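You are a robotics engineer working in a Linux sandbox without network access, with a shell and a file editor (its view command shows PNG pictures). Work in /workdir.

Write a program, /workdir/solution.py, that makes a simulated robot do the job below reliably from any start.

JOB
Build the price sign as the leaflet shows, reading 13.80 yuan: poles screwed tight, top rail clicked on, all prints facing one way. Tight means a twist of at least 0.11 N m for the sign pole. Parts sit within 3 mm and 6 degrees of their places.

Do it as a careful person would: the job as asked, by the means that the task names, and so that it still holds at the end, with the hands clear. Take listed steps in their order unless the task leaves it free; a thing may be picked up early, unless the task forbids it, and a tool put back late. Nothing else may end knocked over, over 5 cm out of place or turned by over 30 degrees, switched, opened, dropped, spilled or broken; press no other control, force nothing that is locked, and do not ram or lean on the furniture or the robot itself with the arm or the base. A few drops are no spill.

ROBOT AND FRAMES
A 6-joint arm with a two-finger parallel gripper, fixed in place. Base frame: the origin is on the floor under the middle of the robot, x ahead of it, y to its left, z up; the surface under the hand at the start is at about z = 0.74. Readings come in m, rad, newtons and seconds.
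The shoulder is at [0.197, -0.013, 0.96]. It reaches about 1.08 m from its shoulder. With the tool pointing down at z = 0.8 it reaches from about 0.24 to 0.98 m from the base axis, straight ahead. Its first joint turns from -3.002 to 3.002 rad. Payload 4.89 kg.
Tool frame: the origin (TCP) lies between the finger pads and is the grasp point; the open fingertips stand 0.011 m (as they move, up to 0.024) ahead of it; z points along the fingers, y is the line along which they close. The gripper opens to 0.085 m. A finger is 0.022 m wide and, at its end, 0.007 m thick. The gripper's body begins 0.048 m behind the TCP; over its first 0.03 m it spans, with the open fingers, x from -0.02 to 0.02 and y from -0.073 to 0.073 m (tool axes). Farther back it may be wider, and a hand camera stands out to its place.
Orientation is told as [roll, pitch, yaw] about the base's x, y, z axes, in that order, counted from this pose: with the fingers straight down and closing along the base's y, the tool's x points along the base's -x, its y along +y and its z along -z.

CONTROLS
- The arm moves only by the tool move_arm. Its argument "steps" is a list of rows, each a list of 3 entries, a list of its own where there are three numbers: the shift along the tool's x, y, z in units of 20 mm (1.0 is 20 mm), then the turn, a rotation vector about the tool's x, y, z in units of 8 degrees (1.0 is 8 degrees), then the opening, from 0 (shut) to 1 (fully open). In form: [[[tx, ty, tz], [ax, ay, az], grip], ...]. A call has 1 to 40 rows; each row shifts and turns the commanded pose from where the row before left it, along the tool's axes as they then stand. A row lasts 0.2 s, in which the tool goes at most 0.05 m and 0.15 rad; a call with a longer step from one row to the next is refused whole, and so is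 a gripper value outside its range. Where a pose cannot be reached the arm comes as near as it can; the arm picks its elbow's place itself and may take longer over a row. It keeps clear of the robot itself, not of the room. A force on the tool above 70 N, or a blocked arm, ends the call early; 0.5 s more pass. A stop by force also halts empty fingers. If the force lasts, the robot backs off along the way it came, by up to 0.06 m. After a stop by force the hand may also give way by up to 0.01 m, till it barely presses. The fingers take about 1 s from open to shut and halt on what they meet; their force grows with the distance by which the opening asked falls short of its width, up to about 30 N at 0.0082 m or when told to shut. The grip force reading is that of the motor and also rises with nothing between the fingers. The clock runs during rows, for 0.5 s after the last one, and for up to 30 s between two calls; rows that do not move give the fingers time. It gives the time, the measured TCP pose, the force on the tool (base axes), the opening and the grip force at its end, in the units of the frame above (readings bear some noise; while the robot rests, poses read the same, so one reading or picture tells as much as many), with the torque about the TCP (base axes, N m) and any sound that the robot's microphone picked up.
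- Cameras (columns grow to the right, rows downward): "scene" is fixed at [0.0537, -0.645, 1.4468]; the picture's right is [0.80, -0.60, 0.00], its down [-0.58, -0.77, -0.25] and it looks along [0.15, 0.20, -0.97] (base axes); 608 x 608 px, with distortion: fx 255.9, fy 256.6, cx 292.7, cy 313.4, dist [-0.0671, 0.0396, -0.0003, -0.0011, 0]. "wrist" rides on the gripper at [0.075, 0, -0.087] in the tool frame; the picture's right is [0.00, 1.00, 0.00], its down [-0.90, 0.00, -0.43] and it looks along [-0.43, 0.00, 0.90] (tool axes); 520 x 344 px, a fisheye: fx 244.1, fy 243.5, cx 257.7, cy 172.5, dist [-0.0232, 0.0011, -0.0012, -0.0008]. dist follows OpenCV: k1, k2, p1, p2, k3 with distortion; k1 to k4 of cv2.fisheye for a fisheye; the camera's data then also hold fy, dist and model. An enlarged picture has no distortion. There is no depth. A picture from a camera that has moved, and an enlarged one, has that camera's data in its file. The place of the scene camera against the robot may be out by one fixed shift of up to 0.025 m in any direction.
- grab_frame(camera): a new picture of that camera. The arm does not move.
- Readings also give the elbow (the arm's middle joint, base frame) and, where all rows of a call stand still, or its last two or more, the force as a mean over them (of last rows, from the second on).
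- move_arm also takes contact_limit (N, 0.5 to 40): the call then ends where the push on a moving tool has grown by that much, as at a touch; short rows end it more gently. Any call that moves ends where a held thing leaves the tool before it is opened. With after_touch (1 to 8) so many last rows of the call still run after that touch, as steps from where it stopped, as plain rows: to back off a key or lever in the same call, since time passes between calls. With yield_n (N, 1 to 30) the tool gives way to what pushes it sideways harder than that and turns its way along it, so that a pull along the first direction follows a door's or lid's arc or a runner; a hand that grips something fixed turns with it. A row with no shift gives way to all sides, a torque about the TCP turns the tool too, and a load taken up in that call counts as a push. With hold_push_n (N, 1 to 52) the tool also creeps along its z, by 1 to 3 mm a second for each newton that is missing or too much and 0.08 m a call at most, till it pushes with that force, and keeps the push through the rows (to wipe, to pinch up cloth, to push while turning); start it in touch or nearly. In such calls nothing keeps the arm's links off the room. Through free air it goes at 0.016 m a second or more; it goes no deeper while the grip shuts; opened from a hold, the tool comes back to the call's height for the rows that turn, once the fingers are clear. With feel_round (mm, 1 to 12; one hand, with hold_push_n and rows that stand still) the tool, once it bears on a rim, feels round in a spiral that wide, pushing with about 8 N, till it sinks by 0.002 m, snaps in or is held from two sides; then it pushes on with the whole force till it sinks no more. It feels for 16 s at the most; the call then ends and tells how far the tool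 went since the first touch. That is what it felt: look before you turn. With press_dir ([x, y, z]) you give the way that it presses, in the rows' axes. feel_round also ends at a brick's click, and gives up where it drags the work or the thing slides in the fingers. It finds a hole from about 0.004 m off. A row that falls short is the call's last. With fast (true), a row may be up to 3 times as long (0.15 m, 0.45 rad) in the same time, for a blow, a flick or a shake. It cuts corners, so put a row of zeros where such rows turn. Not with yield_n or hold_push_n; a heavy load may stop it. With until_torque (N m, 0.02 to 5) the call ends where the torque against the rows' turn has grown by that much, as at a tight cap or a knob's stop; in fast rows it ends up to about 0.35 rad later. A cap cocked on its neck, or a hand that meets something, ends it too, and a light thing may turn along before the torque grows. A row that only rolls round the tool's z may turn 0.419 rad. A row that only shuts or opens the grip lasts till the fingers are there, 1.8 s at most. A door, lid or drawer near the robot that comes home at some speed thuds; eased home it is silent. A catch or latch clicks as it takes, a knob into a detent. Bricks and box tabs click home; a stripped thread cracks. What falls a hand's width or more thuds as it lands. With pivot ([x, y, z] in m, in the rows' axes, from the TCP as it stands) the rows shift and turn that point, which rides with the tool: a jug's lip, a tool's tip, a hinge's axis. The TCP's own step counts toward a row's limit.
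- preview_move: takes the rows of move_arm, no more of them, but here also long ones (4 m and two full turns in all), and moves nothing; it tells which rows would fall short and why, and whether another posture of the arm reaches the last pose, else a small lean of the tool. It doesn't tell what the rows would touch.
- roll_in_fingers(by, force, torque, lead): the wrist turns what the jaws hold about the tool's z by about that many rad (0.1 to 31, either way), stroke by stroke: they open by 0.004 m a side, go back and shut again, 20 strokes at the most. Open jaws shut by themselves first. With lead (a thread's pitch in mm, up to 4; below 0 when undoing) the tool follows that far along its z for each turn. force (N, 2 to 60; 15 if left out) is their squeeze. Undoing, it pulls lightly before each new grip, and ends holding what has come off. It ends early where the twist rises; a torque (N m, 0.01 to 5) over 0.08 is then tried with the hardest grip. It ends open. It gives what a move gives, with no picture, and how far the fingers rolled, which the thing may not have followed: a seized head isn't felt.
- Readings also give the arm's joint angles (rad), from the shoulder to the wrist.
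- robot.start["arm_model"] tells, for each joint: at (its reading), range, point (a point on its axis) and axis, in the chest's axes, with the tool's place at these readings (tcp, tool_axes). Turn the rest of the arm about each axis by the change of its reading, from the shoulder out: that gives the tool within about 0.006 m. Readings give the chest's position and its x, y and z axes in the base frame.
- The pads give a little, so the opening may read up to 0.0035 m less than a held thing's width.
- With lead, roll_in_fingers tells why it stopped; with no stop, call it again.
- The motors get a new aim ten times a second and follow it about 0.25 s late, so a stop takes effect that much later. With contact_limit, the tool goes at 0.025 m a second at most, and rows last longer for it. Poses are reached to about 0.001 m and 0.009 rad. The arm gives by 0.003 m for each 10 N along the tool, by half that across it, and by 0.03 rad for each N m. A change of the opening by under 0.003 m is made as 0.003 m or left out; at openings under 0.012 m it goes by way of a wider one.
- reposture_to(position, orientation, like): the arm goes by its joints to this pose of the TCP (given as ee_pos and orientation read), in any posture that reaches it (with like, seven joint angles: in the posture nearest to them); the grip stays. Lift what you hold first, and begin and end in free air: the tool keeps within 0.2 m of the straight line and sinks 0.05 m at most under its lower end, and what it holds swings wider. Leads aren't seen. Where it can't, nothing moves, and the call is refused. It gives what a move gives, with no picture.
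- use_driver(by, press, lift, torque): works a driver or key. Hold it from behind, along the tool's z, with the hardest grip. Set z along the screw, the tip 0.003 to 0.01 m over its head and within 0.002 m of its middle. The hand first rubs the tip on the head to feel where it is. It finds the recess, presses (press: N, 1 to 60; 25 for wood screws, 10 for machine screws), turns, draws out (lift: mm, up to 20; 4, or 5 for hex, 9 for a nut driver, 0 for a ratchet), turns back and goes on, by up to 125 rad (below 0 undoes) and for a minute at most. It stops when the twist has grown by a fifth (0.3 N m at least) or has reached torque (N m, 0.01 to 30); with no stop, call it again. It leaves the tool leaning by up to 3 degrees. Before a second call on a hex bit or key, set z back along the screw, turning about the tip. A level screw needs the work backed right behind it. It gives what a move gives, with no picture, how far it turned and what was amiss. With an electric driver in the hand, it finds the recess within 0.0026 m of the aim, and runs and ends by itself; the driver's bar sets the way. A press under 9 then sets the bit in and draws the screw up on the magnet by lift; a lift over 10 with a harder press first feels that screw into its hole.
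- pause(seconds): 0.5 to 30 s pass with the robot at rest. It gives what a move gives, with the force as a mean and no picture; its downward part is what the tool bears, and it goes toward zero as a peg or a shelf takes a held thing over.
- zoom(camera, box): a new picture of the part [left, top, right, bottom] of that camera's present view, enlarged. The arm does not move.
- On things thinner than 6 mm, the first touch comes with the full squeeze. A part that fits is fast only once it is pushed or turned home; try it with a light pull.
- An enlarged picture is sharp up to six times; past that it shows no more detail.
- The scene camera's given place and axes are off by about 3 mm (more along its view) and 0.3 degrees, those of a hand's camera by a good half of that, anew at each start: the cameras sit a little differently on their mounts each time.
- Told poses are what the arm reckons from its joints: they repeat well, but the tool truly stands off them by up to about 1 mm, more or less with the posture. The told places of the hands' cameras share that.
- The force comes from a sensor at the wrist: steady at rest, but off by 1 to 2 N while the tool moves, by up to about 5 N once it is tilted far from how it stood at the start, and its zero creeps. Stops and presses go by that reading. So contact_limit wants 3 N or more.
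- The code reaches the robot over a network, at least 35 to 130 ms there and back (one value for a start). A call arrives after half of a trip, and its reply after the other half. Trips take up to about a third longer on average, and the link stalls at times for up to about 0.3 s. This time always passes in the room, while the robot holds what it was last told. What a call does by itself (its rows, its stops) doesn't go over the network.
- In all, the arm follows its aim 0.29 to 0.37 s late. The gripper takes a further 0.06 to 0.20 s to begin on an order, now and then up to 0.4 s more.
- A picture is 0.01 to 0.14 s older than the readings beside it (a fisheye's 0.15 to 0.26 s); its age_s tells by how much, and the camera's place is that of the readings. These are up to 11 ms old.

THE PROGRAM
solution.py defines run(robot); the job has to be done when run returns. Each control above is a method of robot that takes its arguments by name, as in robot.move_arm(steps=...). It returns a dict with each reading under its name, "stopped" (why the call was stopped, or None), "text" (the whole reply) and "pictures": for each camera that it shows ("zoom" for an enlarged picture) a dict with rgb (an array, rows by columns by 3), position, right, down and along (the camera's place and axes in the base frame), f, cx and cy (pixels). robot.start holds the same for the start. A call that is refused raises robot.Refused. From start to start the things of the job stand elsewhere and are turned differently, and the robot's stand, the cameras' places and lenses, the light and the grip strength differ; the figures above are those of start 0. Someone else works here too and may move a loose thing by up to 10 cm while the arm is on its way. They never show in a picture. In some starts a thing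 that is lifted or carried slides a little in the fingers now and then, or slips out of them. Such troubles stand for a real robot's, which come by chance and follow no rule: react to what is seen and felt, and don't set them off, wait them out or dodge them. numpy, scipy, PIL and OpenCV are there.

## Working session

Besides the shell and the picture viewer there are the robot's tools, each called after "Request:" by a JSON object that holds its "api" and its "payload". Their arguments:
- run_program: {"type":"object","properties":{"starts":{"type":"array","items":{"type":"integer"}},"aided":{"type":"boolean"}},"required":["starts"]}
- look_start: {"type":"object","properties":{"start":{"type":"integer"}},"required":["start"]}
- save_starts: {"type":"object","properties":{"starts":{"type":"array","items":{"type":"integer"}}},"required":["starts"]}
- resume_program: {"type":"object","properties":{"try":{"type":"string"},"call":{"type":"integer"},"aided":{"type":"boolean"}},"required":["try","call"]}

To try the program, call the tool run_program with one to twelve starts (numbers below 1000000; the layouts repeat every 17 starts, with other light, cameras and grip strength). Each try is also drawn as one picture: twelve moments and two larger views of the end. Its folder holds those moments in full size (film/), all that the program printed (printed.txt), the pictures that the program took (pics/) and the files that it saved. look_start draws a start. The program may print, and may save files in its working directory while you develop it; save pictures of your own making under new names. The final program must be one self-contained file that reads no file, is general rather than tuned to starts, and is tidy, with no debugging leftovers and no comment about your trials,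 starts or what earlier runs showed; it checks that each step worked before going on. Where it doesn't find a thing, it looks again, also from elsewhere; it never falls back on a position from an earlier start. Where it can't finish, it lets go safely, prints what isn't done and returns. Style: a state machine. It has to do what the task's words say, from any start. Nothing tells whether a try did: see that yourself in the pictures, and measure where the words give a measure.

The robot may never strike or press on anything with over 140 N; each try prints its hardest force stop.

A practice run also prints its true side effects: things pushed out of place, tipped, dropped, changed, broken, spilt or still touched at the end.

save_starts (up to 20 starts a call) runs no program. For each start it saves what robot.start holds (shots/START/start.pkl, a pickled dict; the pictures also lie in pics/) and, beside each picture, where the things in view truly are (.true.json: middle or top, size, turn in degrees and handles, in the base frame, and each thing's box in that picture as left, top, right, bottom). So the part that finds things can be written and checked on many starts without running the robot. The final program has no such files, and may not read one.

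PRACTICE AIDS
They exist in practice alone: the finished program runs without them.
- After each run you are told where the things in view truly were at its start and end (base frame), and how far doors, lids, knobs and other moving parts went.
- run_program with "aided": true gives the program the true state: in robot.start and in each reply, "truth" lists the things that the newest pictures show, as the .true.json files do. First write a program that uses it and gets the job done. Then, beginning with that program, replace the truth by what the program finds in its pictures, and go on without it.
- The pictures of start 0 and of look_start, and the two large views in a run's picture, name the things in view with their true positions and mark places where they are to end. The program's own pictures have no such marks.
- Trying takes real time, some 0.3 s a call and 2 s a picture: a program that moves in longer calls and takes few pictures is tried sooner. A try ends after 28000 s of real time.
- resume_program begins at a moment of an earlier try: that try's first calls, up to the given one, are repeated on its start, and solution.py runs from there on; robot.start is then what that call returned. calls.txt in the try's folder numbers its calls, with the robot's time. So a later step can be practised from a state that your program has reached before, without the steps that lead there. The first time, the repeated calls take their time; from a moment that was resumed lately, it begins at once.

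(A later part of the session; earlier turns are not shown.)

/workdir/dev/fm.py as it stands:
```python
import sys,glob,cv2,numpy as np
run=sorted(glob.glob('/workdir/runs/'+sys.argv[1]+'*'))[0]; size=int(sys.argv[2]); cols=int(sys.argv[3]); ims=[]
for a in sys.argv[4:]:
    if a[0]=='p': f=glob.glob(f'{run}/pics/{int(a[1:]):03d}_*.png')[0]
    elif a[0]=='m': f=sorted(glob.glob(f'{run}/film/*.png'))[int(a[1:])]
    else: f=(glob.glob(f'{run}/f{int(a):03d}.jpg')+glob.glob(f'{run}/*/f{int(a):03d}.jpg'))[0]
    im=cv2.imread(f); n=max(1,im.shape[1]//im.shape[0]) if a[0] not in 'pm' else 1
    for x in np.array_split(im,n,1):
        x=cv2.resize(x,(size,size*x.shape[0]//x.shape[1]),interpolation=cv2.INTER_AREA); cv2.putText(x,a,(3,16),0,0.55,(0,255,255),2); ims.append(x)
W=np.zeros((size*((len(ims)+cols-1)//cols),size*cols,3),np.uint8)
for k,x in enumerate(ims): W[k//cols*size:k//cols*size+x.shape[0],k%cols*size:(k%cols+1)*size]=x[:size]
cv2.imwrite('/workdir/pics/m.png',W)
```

View /workdir/pics/m.png

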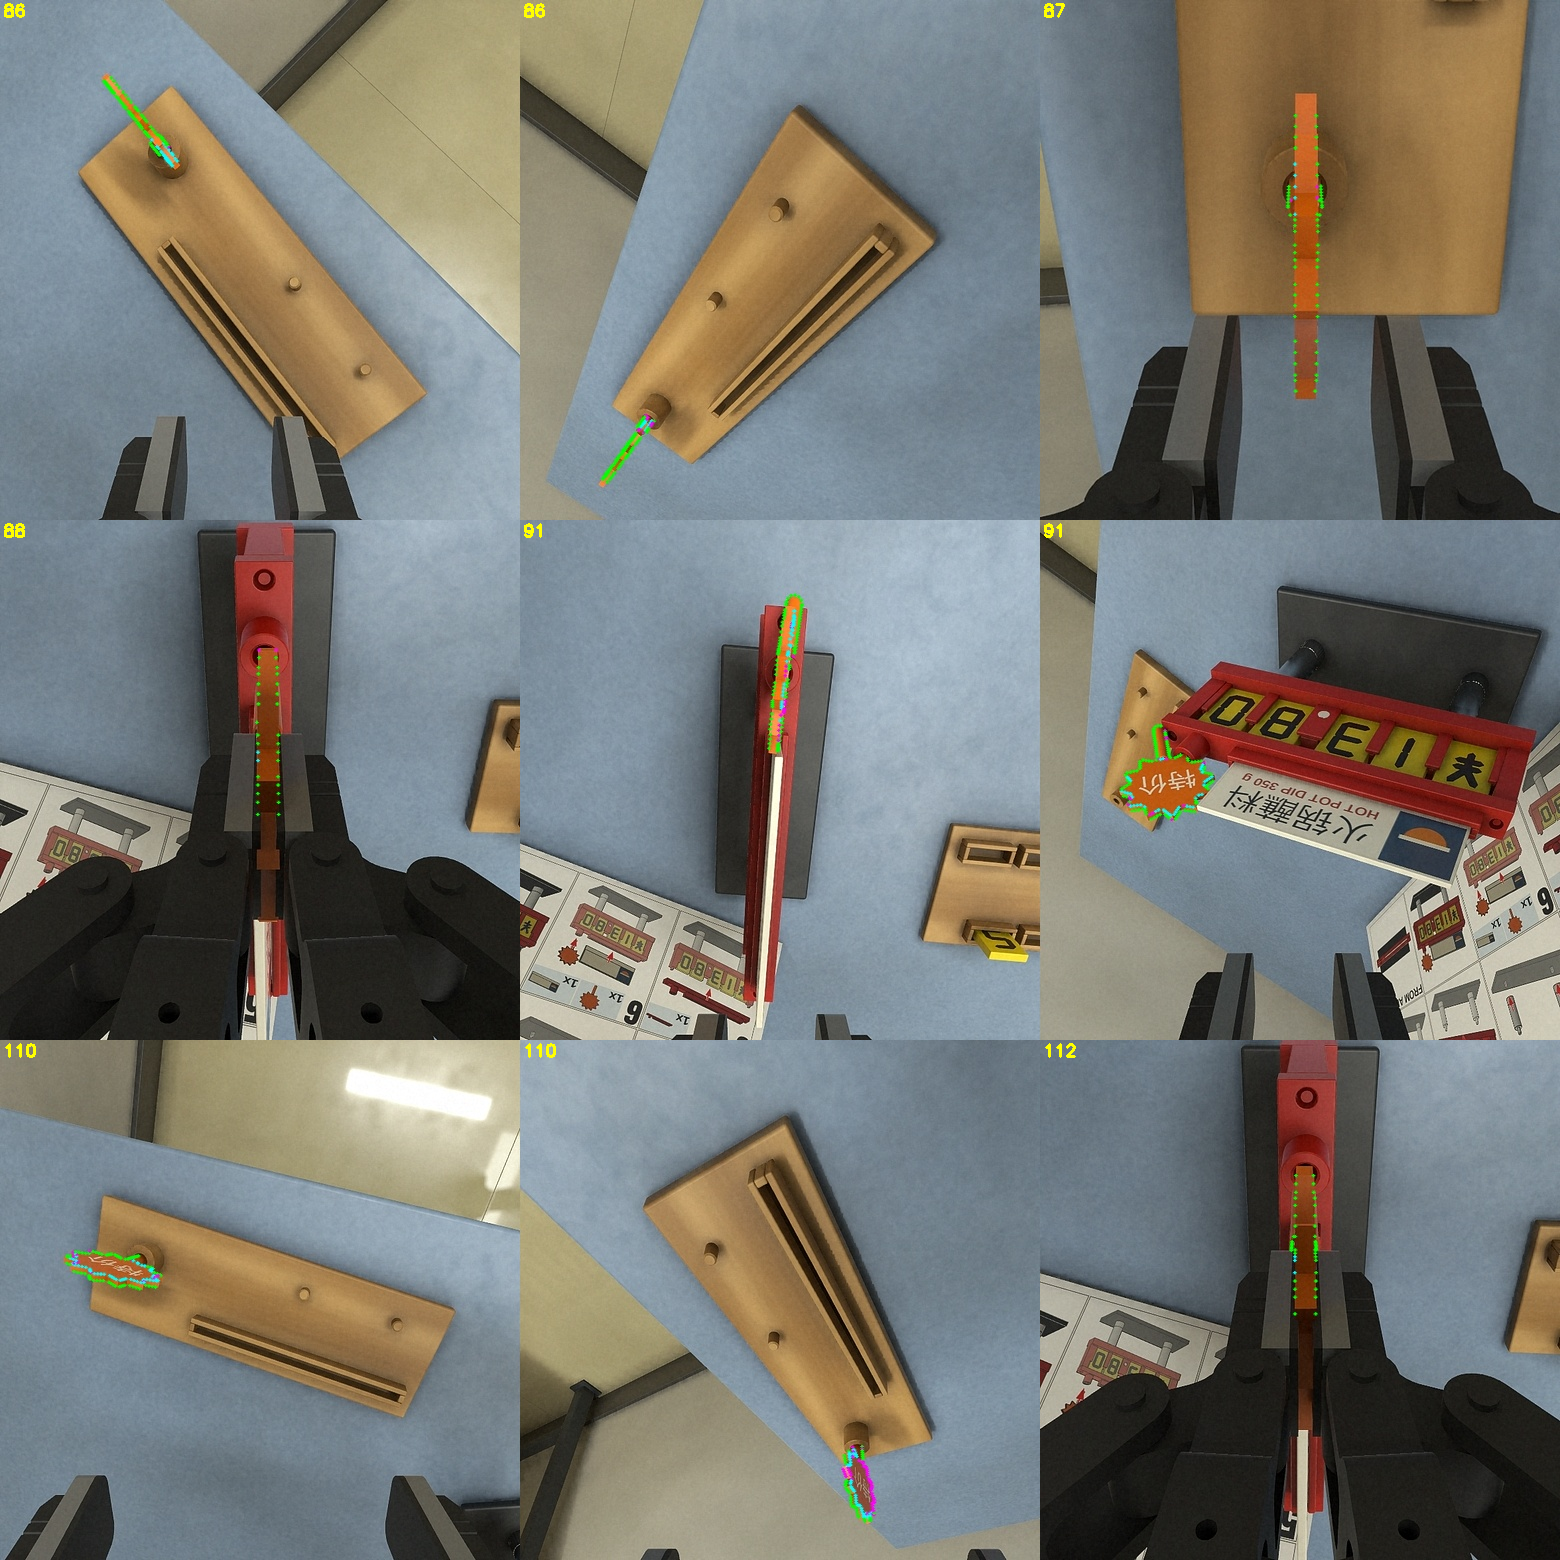

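```bash
cd /workdir; python3 dev/fm.py 031_start8 400 4 79 80 84 129 131 90; cat src/b_shapes.py
```

```text
# ---------------------------------------------------------------- shapes

def box_corners(lo, hi):
    pick = np.array(list(itertools.product((False, True), repeat=3)))
    return np.where(pick, np.asarray(hi)[..., None, :], np.asarray(lo)[..., None, :]).reshape(-1, 3)


class Shape:
    """A part made of boxes and upright rods (given in mm), with sample points along its edges.

    box: (x0, x1, y0, y1, z0, z1, bevel); rod: (x, y, radius, z0, z1, bevel); ring: (x, y, radius, z);
    plate: (outline in x and z, half thickness). Edges below the height dim are lost in shadow.
    """

    def __init__(self, colour, boxes=(), rods=(), rings=(), plate=None, step=3.0, dim=-1.0):
        self.colour, self.dim = colour, dim * MM
        self.step = step * MM
        self.boxes = np.array(boxes, float).reshape(-1, 7) * MM
        self.rods = np.array(rods, float).reshape(-1, 6) * MM
        self.rings = np.array(rings, float).reshape(-1, 4) * MM
        self.plate = None if plate is None else (np.array(plate[0], float) * MM, plate[1] * MM)
        self.lo, self.hi = self.boxes[:, 0:6:2], self.boxes[:, 1:6:2]
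        self.samples = self._sample_edges()
        self.low, self.high = self.samples[0].min(0), self.samples[0].max(0)
        self.middle = (self.low + self.high) / 2
        self.radius = float(np.linalg.norm(self.high - self.low)) / 2

    def _spread(self, a, b):
        n = max(1, int(round(abs(b - a) / self.step + 0.21)))
        return a + (b - a) * (np.arange(n) + 0.5) / n

    def corners(self):
        return box_corners(self.low, self.high)

    def skin(self):
        """Points all over the surface, about two steps apart."""
        out = [self.samples[0]]
        for lo, hi in zip(self.lo, self.hi):
            for k in range(3):
                for face in (lo[k], hi[k]):
                    grid = [[face] if i == k else self._spread(lo[i], hi[i])[::2] for i in range(3)]
                    out.append(np.stack(np.meshgrid(*grid), -1).reshape(-1, 3))
        for x, y, r, z0, z1, _ in self.rods:
            a, z = np.meshgrid(np.arange(12) * math.pi / 6, self._spread(z0, z1))
            out.append(np.stack([x + r * np.cos(a), y + r * np.sin(a), z], -1).reshape(-1, 3))
        if self.plate is not None:
            outline, mid = self.plate[0], self.plate[0].mean(0)
            out += [np.insert(mid + k * (outline - mid), 1, 0, axis=1) for k in (0.2, 0.45, 0.7)]
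        pts = np.vstack(out)
        return pts[np.unique(np.round(pts / self.step).astype(int), axis=0, return_index=True)[1]]

    def blocks(self):
        """Lower and upper corners of boxes that together enclose the shape."""
        lo = [self.lo] + [[(x - r, y - r, z0)] for x, y, r, z0, _, _ in self.rods]
        hi = [self.hi] + [[(x + r, y + r, z1)] for x, y, r, _, z1, _ in self.rods]
        if self.plate is not None:
            lo.append([np.insert(self.plate[0].min(0), 1, -self.plate[1])])
            hi.append([np.insert(self.plate[0].max(0), 1, self.plate[1])])
        return np.vstack(lo), np.vstack(hi)

    def hulls(self):
        """Corner points of the convex pieces, and where in that list each piece ends."""
        pieces = [box_corners(lo, hi) for lo, hi in zip(self.lo, self.hi)]
        a = np.arange(24) * math.pi / 6
        for x, y, r, z0, z1, _ in self.rods:
            pieces.append(np.column_stack([x + r * np.cos(a), y + r * np.sin(a), np.repeat((z0, z1), 12)]))
        if self.plate is not None:
            outline, half = self.plate
            smooth = (outline + np.roll(outline, 1, 0)) / 2
            pieces.append(np.vstack([np.insert(smooth, 1, y, axis=1) for y in (-half, half)]))
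        return np.vstack(pieces), np.cumsum([len(p) for p in pieces])[:-1]

    def _sample_edges(self):
        """Points, tangents, outward directions and bevels."""
        out = []
        for lo, hi, bevel in zip(self.lo, self.hi, self.boxes[:, 6]):
            for k in range(3):
                i, j = (k + 1) % 3, (k + 2) % 3
                for si in (-1, 1):
                    for sj in (-1, 1):
                        for s in self._spread(lo[k], hi[k]):
                            p, n = np.zeros(3), np.zeros(3)
                            p[k], p[i], p[j] = s, (hi if si > 0 else lo)[i], (hi if sj > 0 else lo)[j]
                            n[i], n[j] = si, sj
                            out.append([*p, *np.eye(3)[k], *n, bevel])
        circles = [(x, y, r, z, side, bevel) for x, y, r, z0, z1, bevel in self.rods
                   for z, side in ((z0, -1), (z1, 1))]
        circles += [(x, y, r, z, 0, -1.0) for x, y, r, z in self.rings]
        for x, y, r, z, side, bevel in circles:
            n = 20 if r > 6 * MM else 12
            for a in np.arange(n) * 2 * math.pi / n:
                c, s = math.cos(a), math.sin(a)
                out.append([x + r * c, y + r * s, z, -s, c, 0, c, s, side, bevel])
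        if self.plate is not None:
            outline, half = self.plate
            for a, b in zip(outline, np.roll(outline, -1, 0)):
                t = unit(b - a)
                for side in (-1, 1):
                    for s in (0.2, 0.4, 0.6, 0.8):
                        p = a + s * (b - a)
                        out.append([p[0], side * half, p[1], t[0], 0, t[1], t[1], side, -t[0], 0])
        out = np.array(out)
        return out[:, :3], out[:, 3:6], out[:, 6:9], out[:, 9]

    def edges(self, eye):
        """Edge samples seen from the eye: sharp points, points on the bevels, tangents, and which are rims of holes."""
        p, t, n, bevel = self.samples
        rim = bevel < 0
        r = np.maximum(bevel, 0)[:, None]
        ray = p - eye
        m = np.cross(t, ray)
        m /= np.maximum(np.linalg.norm(m, axis=1, keepdims=True), 1e-9)
        mean = n / np.linalg.norm(n, axis=1, keepdims=True)
        c = np.sum(m * mean, axis=1, keepdims=True)
        soft = p - r * n + r * np.where(np.abs(c) > 0.707, m * np.sign(c), mean)
        more = []
        for x, y, rad, z0, z1, _ in self.rods:
            d = eye[:2] - (x, y)
            dist = math.hypot(*d)
            if dist > rad * 1.05:
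                zs = self._spread(z0, z1)
                for side in (-1, 1):
                    a = heading(d) + side * math.acos(rad / dist)
                    more += [(x + rad * math.cos(a), y + rad * math.sin(a), z) for z in zs]
        if more:
            p, soft = np.vstack([p, more]), np.vstack([soft, more])
            t = np.vstack([t, np.tile(EZ, (len(more), 1))])
            rim = np.concatenate([rim, np.zeros(len(more), bool)])
        lit = p[:, 2] > self.dim
        return p[lit], soft[lit], t[lit], rim[lit]

    def cast(self, eye, rays):
        """How far along each ray the shape is first met (inf if never), and the normal there."""
        n = len(rays)
        best, normal = np.full(n, np.inf), np.zeros((n, 3))
        d = np.where(np.abs(rays) < 1e-12, 1e-12, rays)
        index = np.arange(n)

        def offer(t, ok, nrm):
            ok = ok & (t > 0) & (t < best)
            best[ok] = t[ok]
            normal[ok] = np.broadcast_to(nrm, (n, 3))[ok]

        if len(self.boxes):
            a, b = (self.lo - eye)[None] / d[:, None], (self.hi - eye)[None] / d[:, None]
            near = np.minimum(a, b)
            enter, leave = near.max(2), np.maximum(a, b).min(2)
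            enter[(enter > leave) | (enter <= 0)] = np.inf
            k = enter.argmin(1)
            face = near[index, k].argmax(1)
            offer(enter[index, k], np.ones(n, bool), -np.eye(3)[face] * np.sign(d))
        for x, y, r, z0, z1, _ in self.rods:
            o = eye[:2] - (x, y)
            aa, bb = np.sum(d[:, :2] ** 2, 1), d[:, :2] @ o
            root = bb * bb - aa * (o @ o - r * r)
            t = (-bb - np.sqrt(np.maximum(root, 0))) / aa
            z = eye[2] + t * d[:, 2]
            side = np.column_stack([(o + t[:, None] * d[:, :2]) / r, np.zeros(n)])
            offer(t, (root > 0) & (z > z0) & (z < z1), side)
            for zc, s in ((z0, -1), (z1, 1)):
                t = (zc - eye[2]) / d[:, 2]
                offer(t, np.sum((o + t[:, None] * d[:, :2]) ** 2, 1) < r * r, s * EZ)
        if self.plate is not None:
            outline, half = self.plate
            a, b = outline, np.roll(outline, -1, 0)
            t = (math.copysign(half, eye[1]) - eye[1]) / d[:, 1]
            q = (eye + t[:, None] * d)[:, [0, 2]]
            rise = np.where(b[:, 1] == a[:, 1], 1e-12, b[:, 1] - a[:, 1])
            cross = (((a[:, 1] > q[:, 1:]) != (b[:, 1] > q[:, 1:]))
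                     & (q[:, :1] < a[:, 0] + (q[:, 1:] - a[:, 1]) * (b[:, 0] - a[:, 0]) / rise))
            offer(t, cross.sum(1) % 2 == 1, math.copysign(1, eye[1]) * EY)
            along = b - a
            out = np.column_stack([along[:, 1], -along[:, 0]])
            den = d[:, [0, 2]] @ out.T
            t = np.sum((a - eye[[0, 2]]) * out, 1) / np.where(np.abs(den) < 1e-15, 1e-15, den)
            q = eye + t[..., None] * d[:, None]
            s = np.sum((q[..., [0, 2]] - a) * along, 2) / np.sum(along ** 2, 1)
            t = np.where((s >= 0) & (s <= 1) & (np.abs(q[..., 1]) < half) & (t > 0), t, np.inf)
            k = t.argmin(1)
            out /= np.linalg.norm(out, axis=1, keepdims=True)
            offer(t[index, k], np.ones(n, bool), np.column_stack([out[k, 0], np.zeros(n), out[k, 1]]))
        return best, normal
```

View /workdir/pics/m.png

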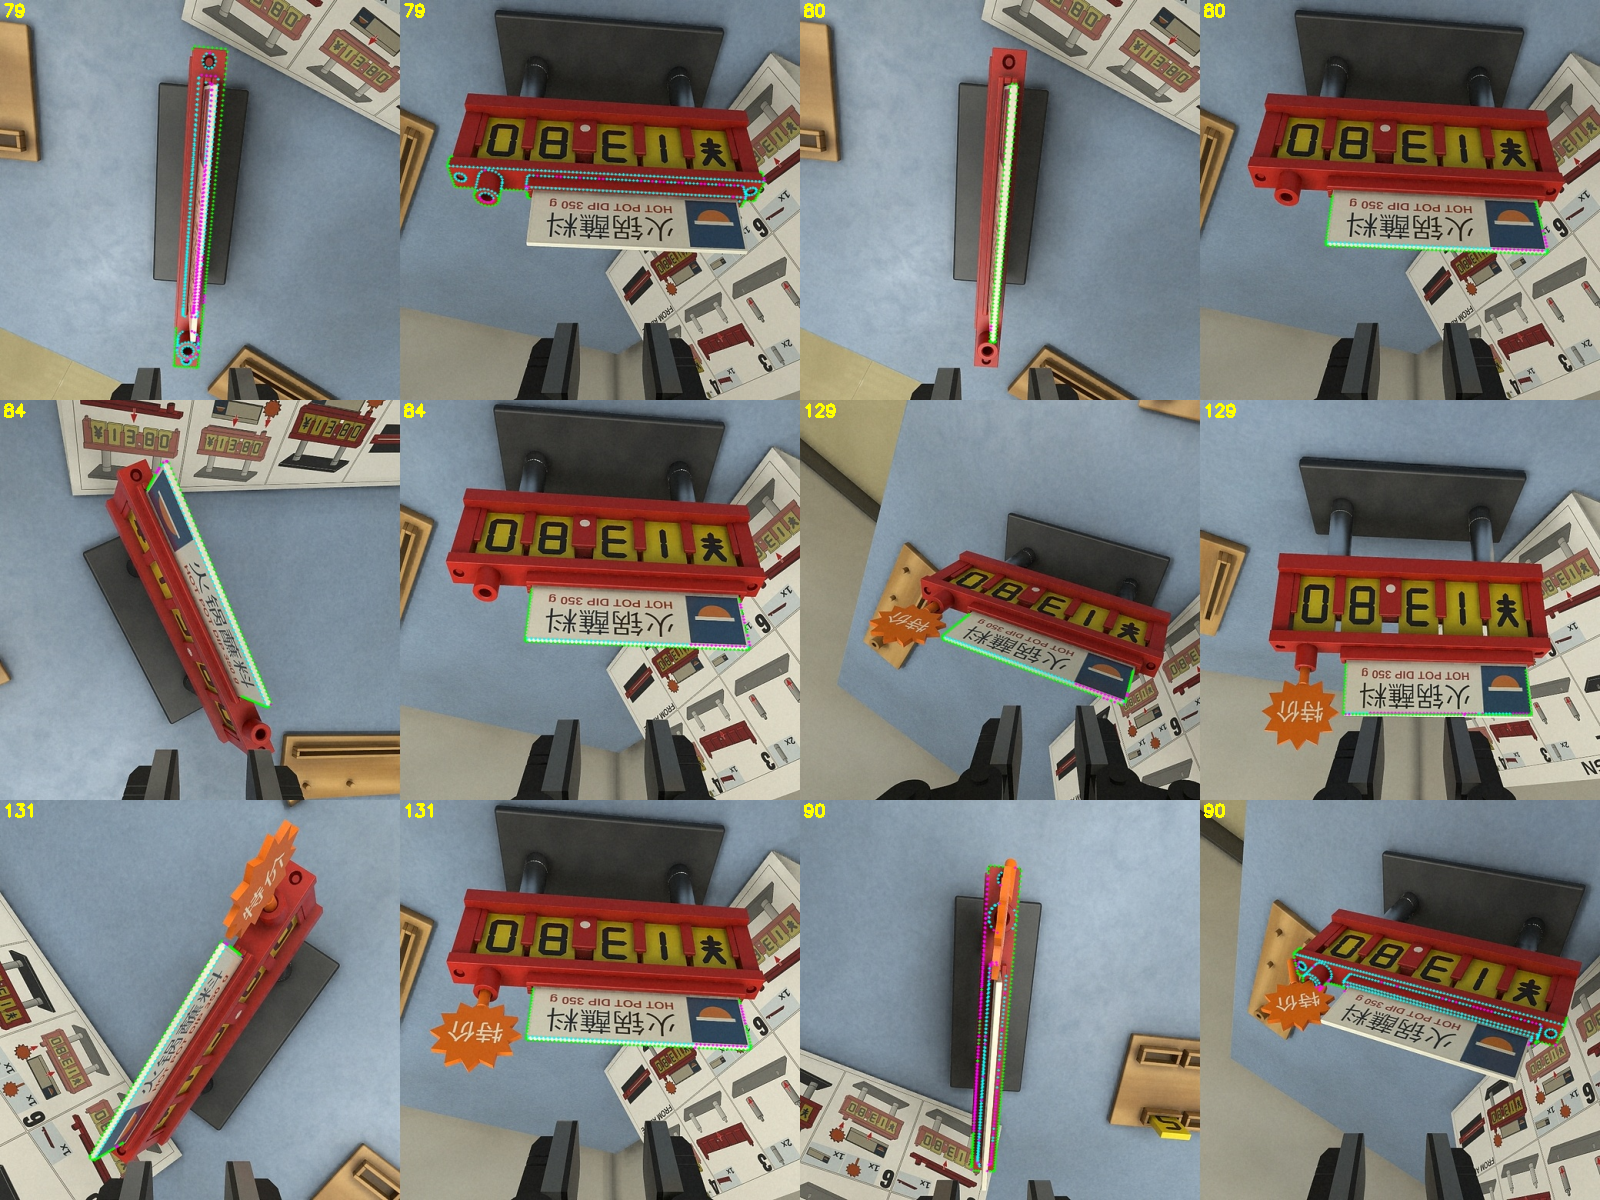

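```bash
cd /workdir; cat src/d_vision.py
```

```text
# ---------------------------------------------------------------- pictures

def rise(x, a, b):
    return np.clip((x - a) / (b - a), 0, 1)


def chroma(rgb):
    """Red and blue against green, as logarithms."""
    log = np.log(rgb + 6.0)
    return log[..., 0] - log[..., 1], log[..., 2] - log[..., 1]


def fill(mask, shape, pixels):
    """Paint a shape into a mask, given the pixels of its hull points."""
    for piece in np.split(np.round(pixels * 8).astype(np.int32), shape.hulls[1]):
        piece = piece[piece[:, 0] > -7e4]
        if len(piece) > 2:
            cv2.fillConvexPoly(mask, cv2.convexHull(piece), 1, cv2.LINE_4, 3)
    return mask


class Camera:
    """What has been learnt about the camera: the correction to its told pose and the table's tint."""

    def __init__(self):
        self.fix = np.eye(4)
        self.tint = np.zeros(2)


class View:
    """One picture with its geometry. hand is the gripper as it stood, for what it hides."""

    def __init__(self, picture, camera):
        self.camera = camera
        self.tool, self.gap, self.hand, self.load = None, None, [], []
        self.rgb = picture["rgb"]
        self.smooth = cv2.GaussianBlur(self.rgb.astype(np.float32), (0, 0), 0.8)
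        u, _, vt = np.linalg.svd(np.column_stack([picture[k] for k in ("right", "down", "along")]))
        self.told = pose(u @ vt, picture["position"])
        self.focal = np.array([picture["f"], picture.get("fy", picture["f"])])
        self.centre = np.array([picture["cx"], picture["cy"]])
        self.fisheye = picture["dist"] if picture.get("model") == "fisheye" else None
        self.size = np.array(self.rgb.shape[1::-1])

    @property
    def pose(self):
        return self.told @ self.camera.fix

    def project(self, pts):
        return self.pixels(apply(inv(self.pose), pts))

    def pixels(self, c):
        """Pixels of points given in the camera's own axes; far outside for what it cannot see."""
        xy = c[..., :2] / np.maximum(c[..., 2:], 1e-6)
        r = np.linalg.norm(xy, axis=-1, keepdims=True) + 1e-9
        if self.fisheye is not None:
            a, k = np.arctan(r), self.fisheye
            xy = xy * a * (1 + k[0] * a ** 2 + k[1] * a ** 4 + k[2] * a ** 6 + k[3] * a ** 8) / r
        limit = 8000 / self.focal[0] if self.fisheye is None else 1.75
        return np.where((c[..., 2:] > 1e-3) & (r < limit), xy * self.focal + self.centre, -1e4)

    def within(self, uv, rim=0):
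        return np.all((uv >= rim) & (uv <= self.size - 1 - rim), -1)

    def colours(self, uv):
        uv = np.ascontiguousarray(uv, np.float32)
        return cv2.remap(self.smooth, uv, None, cv2.INTER_LINEAR, borderMode=cv2.BORDER_REPLICATE)

    def cover(self, things, grow=2):
        """The pixels that these things and the hand take up."""
        mask = np.zeros(self.size[::-1], np.uint8)
        for thing in list(things) + self.hand + self.load:
            fill(mask, thing.shape, self.project(apply(thing.T, thing.shape.hulls[0])))
        return cv2.dilate(mask, np.ones((2 * grow + 1,) * 2, np.uint8))

    def brightness(self):
        """How bright the table is in this picture."""
        rgb = self.smooth[::4, ::4]
        bare = self.likeness(rgb, "table") > 0.8
        return float(np.percentile(rgb[..., 1][bare], 60) if bare.mean() > 0.02 else np.median(rgb[..., 1]))

    def glare(self):
        """How much each pixel outshines the table round it."""
        small = self.smooth[::4, ::4]
        bare = self.bareness(small) * (small[..., 1] < 250) + 1e-3
        table = cv2.GaussianBlur(bare * small[..., 1], (0, 0), 12) / cv2.GaussianBlur(bare, (0, 0), 12)
        return rise(self.smooth[..., 1] / cv2.resize(table, tuple(self.size)), 1.15, 1.3)

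    def bareness(self, rgb):
        """How much these pixels look like the table outside deep shadow."""
        return self.likeness(rgb, "table") * rise(rgb[..., 1] / self.brightness, 0.3, 0.55)

    def likeness(self, rgb, colour):
        """How much these pixels look like a colour, from 0 to 1, judged against the table's tint."""
        red, blue = chroma(rgb)
        red, blue = red - self.camera.tint[0], blue - self.camera.tint[1]
        if colour == "red":
            return rise(red + 0.5 * blue, 0.45, 0.8)
        if colour == "orange":
            return rise(red, 0.52, 0.68) * rise(-blue - 0.6 * red, 0.0, 0.25)
        if colour == "yellow":
            return rise(-blue - 2.2 * red, 0.1, 0.4) * rise(-blue, 0.4, 0.7)
        if colour == "wood":
            return rise(-blue, 0.3, 0.42) * rise(-blue - 2.2 * red, 0.4, 0.1) * rise(red, 0.68, 0.52)
        if colour == "table":
            return rise(np.hypot(red, blue), 0.11, 0.05)
        return rise(red - blue, 0.06, 0.16) * rise(red, 0.36, 0.26) * rise(-blue, 0.5, 0.38)


class Thing:
    """A shape at a pose."""

    def __init__(self, shape, T):
        self.shape, self.T = shape, T

    def cast(self, eye, rays):
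        R = self.T[:3, :3]
        return self.shape.cast((eye - self.T[:3, 3]) @ R, rays @ R)

    @property
    def middle(self):
        return apply(self.T, self.shape.middle)


class Edges:
    """The edges of a thing that a view should show, and the search for them in the picture."""

    OUTLINE, CREASE, RIM = range(3)

    def __init__(self, thing, view, others=()):
        self.view, self.colour, self.shiny = view, thing.shape.colour, thing.shape is POLE
        eye = view.pose[:3, 3]
        sharp, p, t, rim = thing.shape.edges(apply(inv(thing.T), eye))
        w, t = apply(thing.T, sharp), t @ thing.T[:3, :3].T
        dist = np.linalg.norm(w - eye, axis=1)
        ray = (w - eye) / dist[:, None]
        side = np.cross(t, ray)
        size = np.linalg.norm(side, axis=1)
        keep = view.within(view.project(w), 4) & (size > 0.2)
        keep[keep] = thing.cast(eye, ray[keep])[0] > dist[keep] - 2.0 * MM
        p, w, rim, dist, ray, side = (a[keep] for a in (p, w, rim, dist, ray, side / np.maximum(size, 1e-9)[:, None]))
        n = len(p)
        aside = (w + side * (0.8 * MM * np.array([1, -1]))[:, None, None]).reshape(-1, 3) - eye
        aside /= np.linalg.norm(aside, axis=1, keepdims=True)
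        depth, normal = thing.cast(eye, aside)
        depth, normal = depth.reshape(2, n), normal.reshape(2, n, 3)
        hit = np.isfinite(depth)
        outline = hit[0] != hit[1]
        jump = np.abs(np.diff(np.where(hit, depth, 0), axis=0))[0] > 6 * MM
        crease = hit[0] & hit[1] & (jump | (np.sum(normal[0] * normal[1], 1) < 0.6))
        side = side * np.where(hit[0] & ~hit[1], -1.0, 1.0)[:, None]
        keep = outline | crease | rim
        near = w + side * 1.5 * MM - eye
        near /= np.linalg.norm(near, axis=1, keepdims=True)
        for other in list(others) + view.hand + view.load:
            to = other.middle - eye
            if n and np.linalg.norm(to - ray * (ray @ to)[:, None], axis=1).min() < other.shape.radius + 3 * MM:
                behind = other.cast(eye, near)[0]
                keep &= (behind > dist - 0.5 * MM) & (other.cast(eye, ray)[0] > dist - 0.5 * MM)
                if other.shape.colour == self.colour != "grey":
                    keep &= ~(outline & np.isfinite(behind))
        self.local, self.side = p[keep], side[keep]
        self.kind = np.where(rim, self.RIM, np.where(outline, self.OUTLINE, self.CREASE))[keep]

    def trace(self, T, reach, use):
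        """Look across some edges, within reach (m). Gives pixels, normals, offsets, slopes and how sure each peak is."""
        view, kind, side = self.view, self.kind[use], self.side[use]
        w = apply(T, self.local[use])
        uv = view.project(w)
        ray = w - view.pose[:3, 3]
        tangent = view.project(w + 0.1 * MM * np.cross(ray / np.linalg.norm(ray, axis=1, keepdims=True), side)) - uv
        tangent /= np.maximum(np.linalg.norm(tangent, axis=1, keepdims=True), 1e-9)
        normal = tangent[:, ::-1] * (1, -1)
        out = np.sum((view.project(w + MM * side) - uv) * normal, 1)
        normal *= np.where(out < 0, -1, 1)[:, None]
        scale = float(np.median(np.abs(out))) / MM
        span = max(2.0, reach * scale)
        pad = int(np.clip(0.7 * MM * scale, 2, 4))
        s = np.arange(-int(span) - pad - 3, int(span) + pad + 4)
        line = uv[:, None] + s[None, :, None] * normal[:, None]
        wide = float(np.clip(0.6 * MM * scale, 0.7, 3))
        rgb = sum(view.colours(line + k * wide * tangent[:, None]) for k in (-1, 0, 1)) / 3
        change = np.zeros(rgb.shape)
        change[:, 1:-1] = rgb[:, 2:] - rgb[:, :-2]
        slope = contrast = np.linalg.norm(change, axis=2)
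        grey = self.colour == "grey"
        like = 1 - view.bareness(rgb) if grey else view.likeness(rgb, self.colour)
        if self.shiny:
            sudden = change - (np.roll(change, 3, 1) + np.roll(change, -3, 1)) / 2
            sharp = np.linalg.norm(sudden, axis=2) * (np.sum(sudden * change, 2) > 0)
            slope, contrast = sharp, sharp * np.minimum(1, sharp / (slope + 1e-6))
            like = 1 - view.likeness(rgb, "table")
        inner, outer = np.roll(like, pad, 1), np.roll(like, -pad, 1)
        border = np.clip(1.6 * (inner - outer), 0.4 if grey else 0, 1)
        sure = np.clip(contrast / (np.linalg.norm(rgb, axis=2) + 30) / 0.06, 0, 1)
        sure *= np.where((kind == self.OUTLINE)[:, None], border, 1.0 if grey else np.maximum(inner, outer))
        sure *= 0.75 + 0.25 * slope / (slope.max(1, keepdims=True) + 1e-6)
        sure *= (slope >= np.roll(slope, 1, 1)) & (slope > np.roll(slope, -1, 1)) & (np.abs(s) <= span) & view.within(line)
        return uv, normal, s, span, slope, sure

    def search(self, T, reach, creases):
        """Find each edge within reach (m). Gives local points, found pixels, pixel normals, weights, kinds."""
        use = np.ones(len(self.kind), bool) if creases else self.kind == self.OUTLINE
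        if not use.any():
            return np.zeros((0, 3)), np.zeros((0, 2)), np.zeros((0, 2)), np.zeros(0), np.zeros(0, int)
        uv, normal, s, span, slope, sure = self.trace(T, reach, use)
        score = sure * np.exp(-0.6 * (s / span) ** 2)
        i, k = np.arange(len(uv)), np.clip(score.argmax(1), 1, len(s) - 2)
        a, b, c = slope[i, k - 1], slope[i, k], slope[i, k + 1]
        offset = s[k] + np.clip(0.5 * (a - c) / np.minimum(a - 2 * b + c, -1e-6), -0.5, 0.5)
        weight = np.where(score[i, k] > 0.2, sure[i, k], 0) * np.where(self.kind[use] == self.CREASE, 0.3, 1.0)
        return self.local[use], uv + offset[:, None] * normal, normal, weight, self.kind[use]


class PadEdges(Edges):
    """The edges of the two finger pads, in tool axes."""

    def __init__(self, view):
        self.view, self.colour, self.shiny = view, "grey", False
        g, tip = view.gap / 2 / MM, finger_tip(view.gap) / MM
        w, back, thick, skin, r = 11, tip - 37.4, 6.5, 1.5, 5.25
        eye = apply(inv(view.tool), view.pose[:3, 3]) / MM
        out = unit([tip - r - eye[2], 0, eye[0] - w + r]) * r + (w - r, 0, tip - r)
        lines = [((-w, g, back + 2), (-w, g, tip - r - 2), (0, -1, 0), 10, self.OUTLINE),
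                 ((r + 1 - w, g, tip), (w - r - 1, g, tip), (0, -1, 1), 6, self.OUTLINE),
                 ((out[0], g + 1, out[2]), (out[0], g + thick - 1, out[2]), (1, 0, 1), 8, self.OUTLINE),
                 ((w, g + thick, tip - 11), (w, g + thick, tip - r - 1), (0, 1, 0), 4, self.OUTLINE),
                 ((-w, g + 0.6, back), (-w, g + skin - 0.6, back), (-1, 0, -1), 5, self.OUTLINE),
                 ((w, g + skin + 1, back), (w, g + thick - 1, back), (1, 0, -1), 8, self.CREASE),
                 ((w, g + skin, back + 2), (w, g + skin, tip - r - 2), (0, 1, 0), 12, self.CREASE),
                 ((w, g + thick, back + 2), (w, g + thick, tip - 16), (0, 1, 0), 8, self.CREASE)]
        rows = [(p * flip * MM, unit(np.subtract(b, a)) * flip, np.multiply(n, flip), kind)
                for flip in ((1, 1, 1), (1, -1, 1)) for a, b, n, count, kind in lines
                for p in np.linspace(a, b, count)]
        self.local, along, outward, self.kind = map(np.array, zip(*rows))
        side = np.cross(along, self.local - eye * MM)
        side *= (np.sign(np.sum(side * outward, 1)) / np.linalg.norm(side, axis=1))[:, None]
        self.side = side @ view.tool[:3, :3].T


def calibrate(views):
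    """Correct the camera's told pose from pictures of the fingers. Gives the share of their outline that fits."""
    camera, prior = views[0].camera, np.diag(np.repeat((1.7 * MM, 0.003), 3) ** -2)
    for reach in np.array((5, 5, 3, 2, 1.2, 0.7, 0.5, 0.5)) * MM:
        matches = [PadEdges(v).search(v.tool, reach, reach < MM) for v in views]
        for _ in range(4):
            H, g, good = prior, -prior @ untwist(camera.fix), []
            for view, match in zip(views, matches):
                r, _, J, scale = residuals(view, view.tool, match)
                w = edge_weights(r, scale, np.sqrt(match[3]), reach) * (4 if reach < MM else 1)
                H, g = H + (J.T * w) @ J, g + (J.T * w) @ r
                good += list(((match[3] > 0) & (np.abs(r) < 0.3 * MM))[match[4] == Edges.OUTLINE])
            camera.fix = camera.fix @ twist(np.linalg.solve(H, g))
    return float(np.mean(good))


def residuals(view, T, match):
    """Misfit of matched edges in m, with its derivatives for a twist of the thing and one of the camera."""
    p, found, normal = match[:3]
    to_cam = inv(view.pose) @ T
    c = apply(to_cam, p)
    uv = view.pixels(c)
    grad = np.stack([np.sum((view.pixels(c + 1e-5 * e) - uv) * normal, 1) / 1e-5 for e in np.eye(3)], 1)
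    scale = np.maximum(np.linalg.norm(grad, axis=1), 1e-6)
    grad /= scale[:, None]
    local = grad @ to_cam[:3, :3]
    return (np.sum((found - uv) * normal, 1) / scale, np.hstack([local, np.cross(p, local)]),
            -np.hstack([grad, np.cross(c, grad)]), scale)


def twist(x):
    return pose(turn(x[3:]), x[:3])


def untwist(T):
    return np.concatenate([T[:3, 3], turn_vector(T[:3, :3])])


class Fit:
    """The pose at which a shape's edges agree best with some views, and how well they do.

    give is the expected error of the guess, as three shifts and three turns in the axes of the pose about.
    """

    def __init__(self, shape, guess, views, give, about=None, others=(), reach=6 * MM):
        self.shape, self.T, self.views, self.guess = shape, guess, views, guess
        frame = np.eye(4) if about is None else inv(about) @ guess
        R, p = frame[:3, :3], frame[:3, 3]
        change = np.block([[R, np.cross(p, R.T).T], [np.zeros((3, 3)), R]])
        self.prior = change.T @ np.diag(np.array(give, float) ** -2) @ change
        for reach in (reach, 0.5 * reach):
            self._scan([Edges(Thing(shape, self.T), view, others) for view in views], reach)
        for reach in (1.4 * MM, 0.9 * MM, 0.9 * MM):
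            self.matches = [Edges(Thing(shape, self.T), view, others).search(self.T, reach, True) for view in views]
            for _ in range(4):
                self._improve(reach)
        outline, agree, creases = [], [], []
        for view, match in zip(views, self.matches):
            r, _, _, scale = residuals(view, self.T, match)
            near = (match[3] > 0) & (np.abs(r) < 0.45 * MM + 0.8 / scale)
            outline.append(np.sum(match[4] == Edges.OUTLINE))
            agree.append(np.sum(near[match[4] == Edges.OUTLINE]))
            creases += list(near[match[4] != Edges.OUTLINE])
        self.count, self.expected = int(sum(agree)), int(sum(outline))
        self.share = self.count / max(self.expected, 1)
        self.shares = [a / max(n, 1) for a, n in zip(agree, outline)]
        self.merit = self.share + 0.5 * sum(creases) / max(len(creases), 1)

    def _scan(self, edges, reach):
        """Move to the pose within reach at which the edges best meet peaks, by ever finer random trials.

        Edges that tell what few others tell count for more, and a pose that sinks into the table for less.
        """
        traces = []
        for seen in edges:
            use = np.arange(len(seen.kind))[::len(seen.kind) // 200 + 1]
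            if len(use):
                uv, normal, _, _, _, sure = seen.trace(self.T, reach, use)
                _, J, _, scale = residuals(seen.view, self.T, (seen.local[use], uv, normal))
                sure = sure * np.where(seen.kind[use] == Edges.CREASE, 0.3, 1.0)[:, None]
                traces.append((J, scale, np.pad(sure, ((0, 0), (40, 40)))))
        if not traces:
            return
        J = np.vstack([trace[0] for trace in traces])
        rarity = np.linalg.inv(J.T @ J / len(J) / MM ** 2 + self.prior)
        shares = [np.sum(Jv @ rarity * Jv, 1) for Jv, _, _ in traces]
        hull, up = self.shape.hulls[0], self.T[2, :3]
        lifts, above = np.hstack([np.tile(up, (len(hull), 1)), np.cross(hull, up)]), apply(self.T, hull)[:, 2] - TABLE
        rng, off, best = np.random.default_rng(0), untwist(inv(self.guess) @ self.T), np.zeros((1, 6))
        for step, blur in np.array([(0.45, 0.25), (0.2, 0.16), (0.1, 0.1), (0.05, 0.07), (0.03, 0.05)]) * reach:
            spread = np.linalg.inv(self.prior * (0.45 * reach / step) ** 2 + J.T @ J / len(J) / step ** 2)
            steps = rng.normal(size=(1200, 6)) @ np.linalg.cholesky(spread).T
            trials = np.vstack([best, best[rng.integers(len(best), size=len(steps))] + steps])
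            score = 0.05 * np.minimum((trials @ lifts.T + above).min(1) / MM + 1.5, 0)
            score -= 0.004 * np.sum((trials + off) @ self.prior * (trials + off), 1)
            for (Jv, scale, sure), share in zip(traces, shares):
                width = 0.7 + blur * np.median(scale)
                near = np.max([np.roll(sure, k, 1) * math.exp(-0.5 * (k / width) ** 2)
                               for k in range(-int(2 * width), int(2 * width) + 1)], 0)
                column = np.rint(Jv @ trials.T * scale[:, None]).astype(int) + near.shape[1] // 2
                score += share @ np.take_along_axis(near, np.clip(column, 0, near.shape[1] - 1), 1) / sum(map(sum, shares))
            best = trials[np.argsort(-score)[:40]]
        self.T = self.T @ twist(best[0])

    def _improve(self, reach):
        H, g = self.prior, -self.prior @ untwist(inv(self.guess) @ self.T)
        for view, match in zip(self.views, self.matches):
            r, J, _, scale = residuals(view, self.T, match)
            w = edge_weights(r, scale, match[3], reach)
            H, g = H + (J.T * w) @ J, g + (J.T * w) @ r
        self.T = self.T @ twist(np.linalg.solve(H, g))


def edge_weights(r, scale, weight, reach):
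    noise = 0.25 * MM + 0.5 / scale
    return weight / noise ** 2 / (1 + (r / (0.25 * reach + 0.3 / scale)) ** 2) ** 2
```

```bash
cd /workdir; cat > dev/tr <<'EOF'
#!/bin/bash
# context round each trouble: dev/tr RUN before after
/workdir/dev/lg $1 ${4:-170} | grep -v "== next" | grep -E -B${2:-8} -A${3:-10} "^[A-Z_]+: |^CRASH"
EOF
chmod +x dev/tr; dev/tr 031_start1 10 14; echo; dev/tr 031_start3 14 12; for s in 1 3; do echo; grep -E "plan |height|heard" runs/031_start$s/log.txt | uniq | sed -E 's/ee_pos.*finger_gap//' | cut -c1-150; done
```

```text
      fit 18 settle BASE OK 0.99 294 [ 0.1  1.4 -0.1] [-0.1 -0.1 -0.2]
      fit 19 settle POLE OK 0.94 189 [ 1.2 -0.1  0.6] [ 0.1 -1.6 -1.5]
     error pole 0.1 0.6 1.6°
Done: screw on the first pole.
== find call 134 t 339 real 415
      fit 20 settle POLE OK 0.86 184 [-1.1  7.7  1.2] [ 2.5 -0.8  3.5]
== plan call 142 t 351 real 426
     plan pole rough=False w=22 open=[40, 40] goal=True carrier=base z=[-0.8  0.  -0.6] p=[15.6  0.  57.6]
== take call 142 t 351 real 429
      fit 21 approach POLE BAD 0.07 8 [-0.1 -1.9  0.1] [-0.7  0.   0. ]
TAKE: the pole is no longer where it was
== recover call 147 t 361 real 436
      fit 22 settle BASE OK 1.00 279 [ 0.1 -0.1  0. ] [ 0.1 -0.1  0. ]
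== find call 155 t 369 real 445
     guesses pole [402 545 751] [410 535 750]
      fit 23 settle POLE OK 0.95 127 [5.6 1.2 1.2] [ 2.  -3.9 -3.3]
== plan call 163 t 380 real 455
     plan pole rough=False w=22 open=[40, 40] goal=True carrier=base z=[-0.8  0.  -0.6] p=[15.6  0.  57.6]
== take call 163 t 380 real 458
      fit 24 approach POLE OK 0.86 97 [-0.4 -1.   0.8] [-1.6  0.2  0. ]
  [170] mv{6, contact_limit: 7} t: 395.1; [0.3912, 0.5574, 0.7658]; F[0.2, -1.4, -1.0]; gap 0.0396
== place call 172 t 399 real 472
      fit 25 inspect POLE OK 0.94 67 [ 0.4  0.3 -0.1] [ 0.3 -0.4  0. ]
      fit 26 line_up BASE OK 0.97 70 [ 0.6 -0.3  0.1] [-0.   0.1 -0.1]
  [179] mv{10, contact_limit: 4} t: 411.3; [0.3506, 0.7785, 0.8148]; F[-0.3, -0.4, 0.6]; gap 0.0215; stopped in row 7: the force on the tool changed by as much as was ask

== take call 334 t 771 real 810
      fit 58 approach TILE OK 0.85 75 [ 0.1 -2.4  0.3] [-3.2 -0.  -0.7]
  [341] mv{7, contact_limit: 7} t: 781.4; [0.0938, 0.8131, 0.8202]; F[0.0, 0.0, 0.7]; gap 0.0257
== place call 343 t 785 real 821
      fit 59 inspect TILE OK 1.00 74 [-0.1  0.4 -0. ] [-0.1  0.8  0.2]
      fit 60 line_up FRAME OK 0.86 115 [-0.7 -0.4  0.2] [-0.   0.1  0.1]
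  [350] mv{24, contact_limit: 4} t: 800.4; [0.386, 0.6104, 0.9069]; F[0.1, 0.1, -0.1]; gap 0.0089; stopped in row 24: the force on the tool changed by as much as was aske
     height 2.5 off [0.2 0.5]
     height 2.5 off [0.2 0.5]
== check call 352 t 804 real 843
      fit 61 settle FRAME OK 0.82 455 [ 0.2  0.2 -0.4] [-0.3  0.  -0. ]
      fit 62 settle TILE OK 0.76 97 [-0.3  4.9 -1.8] [4.5 0.3 0.3]
      read None 
     error tile 2.6 0.6 4.5°
CHECK: the tile does not sit in its place
== recover call 360 t 811 real 850
      fit 63 settle STAND OK 0.98 301 [-0.2  0.3 -0.4] [ 0. -0. -0.]
      fit 64 settle FRAME OK 0.84 420 [ 0.5 -0.1  0.3] [0. 0. 0.]
== find call 368 t 822 real 859
      fit 65 settle FRAME OK 0.98 389 [ 0.2 -0.2  0.4] [ 0.1 -0.1 -0. ]
      fit 66 settle TILE OK 0.98 134 [ 0.  -4.6  0.8] [-4.3  0.3  0.1]
      read 8 
     error tile 0.1 1.1 0.8°
     error tile 0.1 1.1 0.8°
Done: put in the 8 tile.
== find call 376 t 830 real 867
      fit 67 settle TILE_HOLDER OK 0.79 383 [-0.  -0.4 -0.4] [-0.2 -0.1 -0.1]

== plan call 69 t 108 real 146
     plan pole rough=True w=22 open=[40, 40] goal=False carrier=None z=[-1.  0.  0.] p=[19.3  0.  36. ]
     height 1.5 off [1.5 0.4]
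== plan call 97 t 174 real 249
     plan pole rough=False w=22 open=[40, 40] goal=True carrier=base z=[-0.8  0.  -0.6] p=[15.6  0.  57.6]
     height 6.1 off [-0.7  0.9]
== plan call 142 t 351 real 426
     plan pole rough=False w=22 open=[40, 40] goal=True carrier=base z=[-0.8  0.  -0.6] p=[15.6  0.  57.6]
== plan call 163 t 380 real 455
     plan pole rough=False w=22 open=[40, 40] goal=True carrier=base z=[-0.8  0.  -0.6] p=[15.6  0.  57.6]
     height 6.3 off [0.  1.5]
== plan call 208 t 567 real 639
     plan frame rough=True w=14 open=[32, 32] goal=False carrier=None z=[ 0.   0.4 -0.9] p=[-115.    -8.3   89.2]
     height 0.2 off [0.3 0.2]
== plan call 236 t 622 real 704
     plan frame rough=False w=4 open=[22, 22] goal=True carrier=base z=[ 0.  0. -1.] p=[-5.1  6.6 54.4]
     height 1.6 off [0.8 0.1]
== plan call 278 t 686 real 769
     plan tile rough=False w=8 open=[26, 26] goal=True carrier=frame z=[ 0.  0. -1.] p=[ 0.   0.  67.5]
     height 38.6 off [-0.2  0.4]
     height 1.0 off [-0.9  1. ]
== plan call 314 t 756 real 849
     plan tile rough=False w=8 open=[26, 26] goal=True carrier=frame z=[ 0.  0. -1.] p=[ 0.   0.  67.5]
     height 38.7 off [1.3 0.2]
     height 0.8 off [ 0.6 -1.5]
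== plan call 350 t 823 real 929
     plan tile rough=False w=8 open=[26, 26] goal=True carrier=frame z=[ 0.  0. -1.] p=[ 0.   0.  67.5]
     height 1.0 off [ 1. -0.]
== plan call 384 t 873 real 984
     plan tile rough=False w=8 open=[26, 26] goal=True carrier=frame z=[ 0.  0. -1.] p=[ 0.   0.  67.5]
     height 38.0 off [0.3 0.2]
     height 0.7 off [-0.4 -2.4]
== plan call 420 t 942 real 1079
     plan tile rough=False w=8 open=[26, 26] goal=True carrier=frame z=[ 0.  0. -1.] p=[ 0.   0.  67.5]
     height 0.1 off [ 1.3 -0. ]
== plan call 454 t 992 real 1137
     plan top rail rough=True w=24 open=[42, 42] goal=False carrier=None z=[ 0. -1.  0.] p=[ 0.  18.1 11.9]
     height 0.6 off [-0.5  0.6]
== plan call 482 t 1041 real 1193
     plan top rail rough=True w=18 open=[36, 36] goal=False carrier=None z=[ 0.  -0.7 -0.7] p=[92.  14.2 39.2]
     height 0.4 off [-0.1  0. ]
== plan call 510 t 1095 real 1259
     plan top rail rough=False w=12 open=[30, 30] goal=True carrier=frame z=[ 0.  0. -1.] p=[ 0.   0.  36.5]
     height 9.2 off [0.6 0.3]
     height 1.2 off [ 2.7 -0.2]
  [530] move_arm {'steps': 5, 'hold_push_n': 20} t: 1132.2; : 0.0129; heard: snap
== plan call 549 t 1157 real 1336
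     plan name card rough=False w=4 open=[22, 22] goal=True carrier=top rail z=[ 0.  0. -1.] p=[ 0.   0.  60.4]
     height 0.5 off [0.9 0.5]
== plan call 583 t 1209 real 1402
     plan starburst rough=False w=4 open=[22, 22] goal=True carrier=top rail z=[ 0.3  0.  -1. ] p=[-6.3  0.  75.6]
     height 1.5 off [1.  0.9]

== plan call 65 t 104 real 132
     plan pole rough=False w=22 open=[40, 40] goal=True carrier=base z=[-0.8  0.  -0.6] p=[15.6  0.  57.6]
     height 11.6 off [-0.9  0.2]
     height 6.2 off [-1.4  0.4]
== plan call 113 t 304 real 324
     plan pole rough=False w=22 open=[40, 40] goal=True carrier=base z=[-0.9  0.  -0.3] p=[19.8  0.  50.3]
     height 11.9 off [-0.5  0.7]
     height 6.6 off [-1.3 -0.3]
== plan call 160 t 489 real 511
     plan frame rough=True w=16 open=[34, 34] goal=False carrier=None z=[-0.5  0.  -0.9] p=[127.2   0.   71.2]
     height -0.4 off [-1.5 -0.5]
== plan call 188 t 539 real 563
     plan frame rough=False w=4 open=[22, 22] goal=True carrier=base z=[ 0.  0. -1.] p=[-5.1  6.6 54.4]
     height 1.9 off [-1.1 -0.1]
== plan call 230 t 603 real 631
     plan tile rough=False w=8 open=[26, 26] goal=True carrier=frame z=[ 0.  0. -1.] p=[ 0.   0.  70.5]
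     height 0.1 off [-1.5 -0.6]
== plan call 264 t 660 real 695
     plan tile rough=False w=8 open=[26, 26] goal=True carrier=frame z=[ 0.  0. -1.] p=[ 0.   0.  70.5]
     height 1.2 off [-0.   0.3]
== plan call 298 t 716 real 750
     plan tile rough=False w=8 open=[26, 26] goal=True carrier=frame z=[ 0.  0. -1.] p=[ 0.   0.  67.5]
     height 39.6 off [-0.6  0.9]
     height 1.8 off [-0.3  0.4]
== plan call 334 t 771 real 809
     plan tile rough=False w=8 open=[26, 26] goal=True carrier=frame z=[ 0.  0. -1.] p=[ 0.   0.  67.5]
     height 2.5 off [0.2 0.5]
== plan call 384 t 840 real 876
     plan tile rough=False w=8 open=[26, 26] goal=True carrier=frame z=[ 0.  0. -1.] p=[ 0.   0.  70.5]
     height 38.9 off [ 0.3 -0.5]
     height 1.7 off [1.2 0.8]
== plan call 420 t 898 real 941
     plan top rail rough=True w=24 open=[42, 42] goal=False carrier=None z=[ 0.3 -1.   0. ] p=[-6.2 17.3 11.9]
     height -2.3 off [ 0.3 -2.3]
== plan call 449 t 956 real 1009
     plan top rail rough=True w=18 open=[36, 36] goal=False carrier=None z=[ 0.  -0.7 -0.7] p=[92.  14.2 39.2]
     height 1.4 off [-0.2 -1. ]
== plan call 477 t 1007 real 1066
     plan top rail rough=False w=12 open=[30, 30] goal=True carrier=frame z=[ 0.  0. -1.] p=[ 0.   0.  36.5]
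     height 1.7 off [-0.5 -0.4]
  [494] move_arm {'steps': 5, 'hold_push_n': 20} t: 1033.0; : 0.0127; heard: snap
== plan call 513 t 1059 real 1124
     plan name card rough=False w=4 open=[22, 22] goal=True carrier=top rail z=[ 0.  0. -1.] p=[ 0.   0.  60.4]
     height 10.3 off [-1.2  0.3]
     height 2.1 off [-4.1  1. ]
== plan call 549 t 1128 real 1227
     plan starburst rough=False w=4 open=[22, 22] goal=True carrier=top rail z=[ 0.5  0.  -0.9] p=[-12.2   0.   73.1]
     height 1.3 off [ 1.4 -0.1]
```

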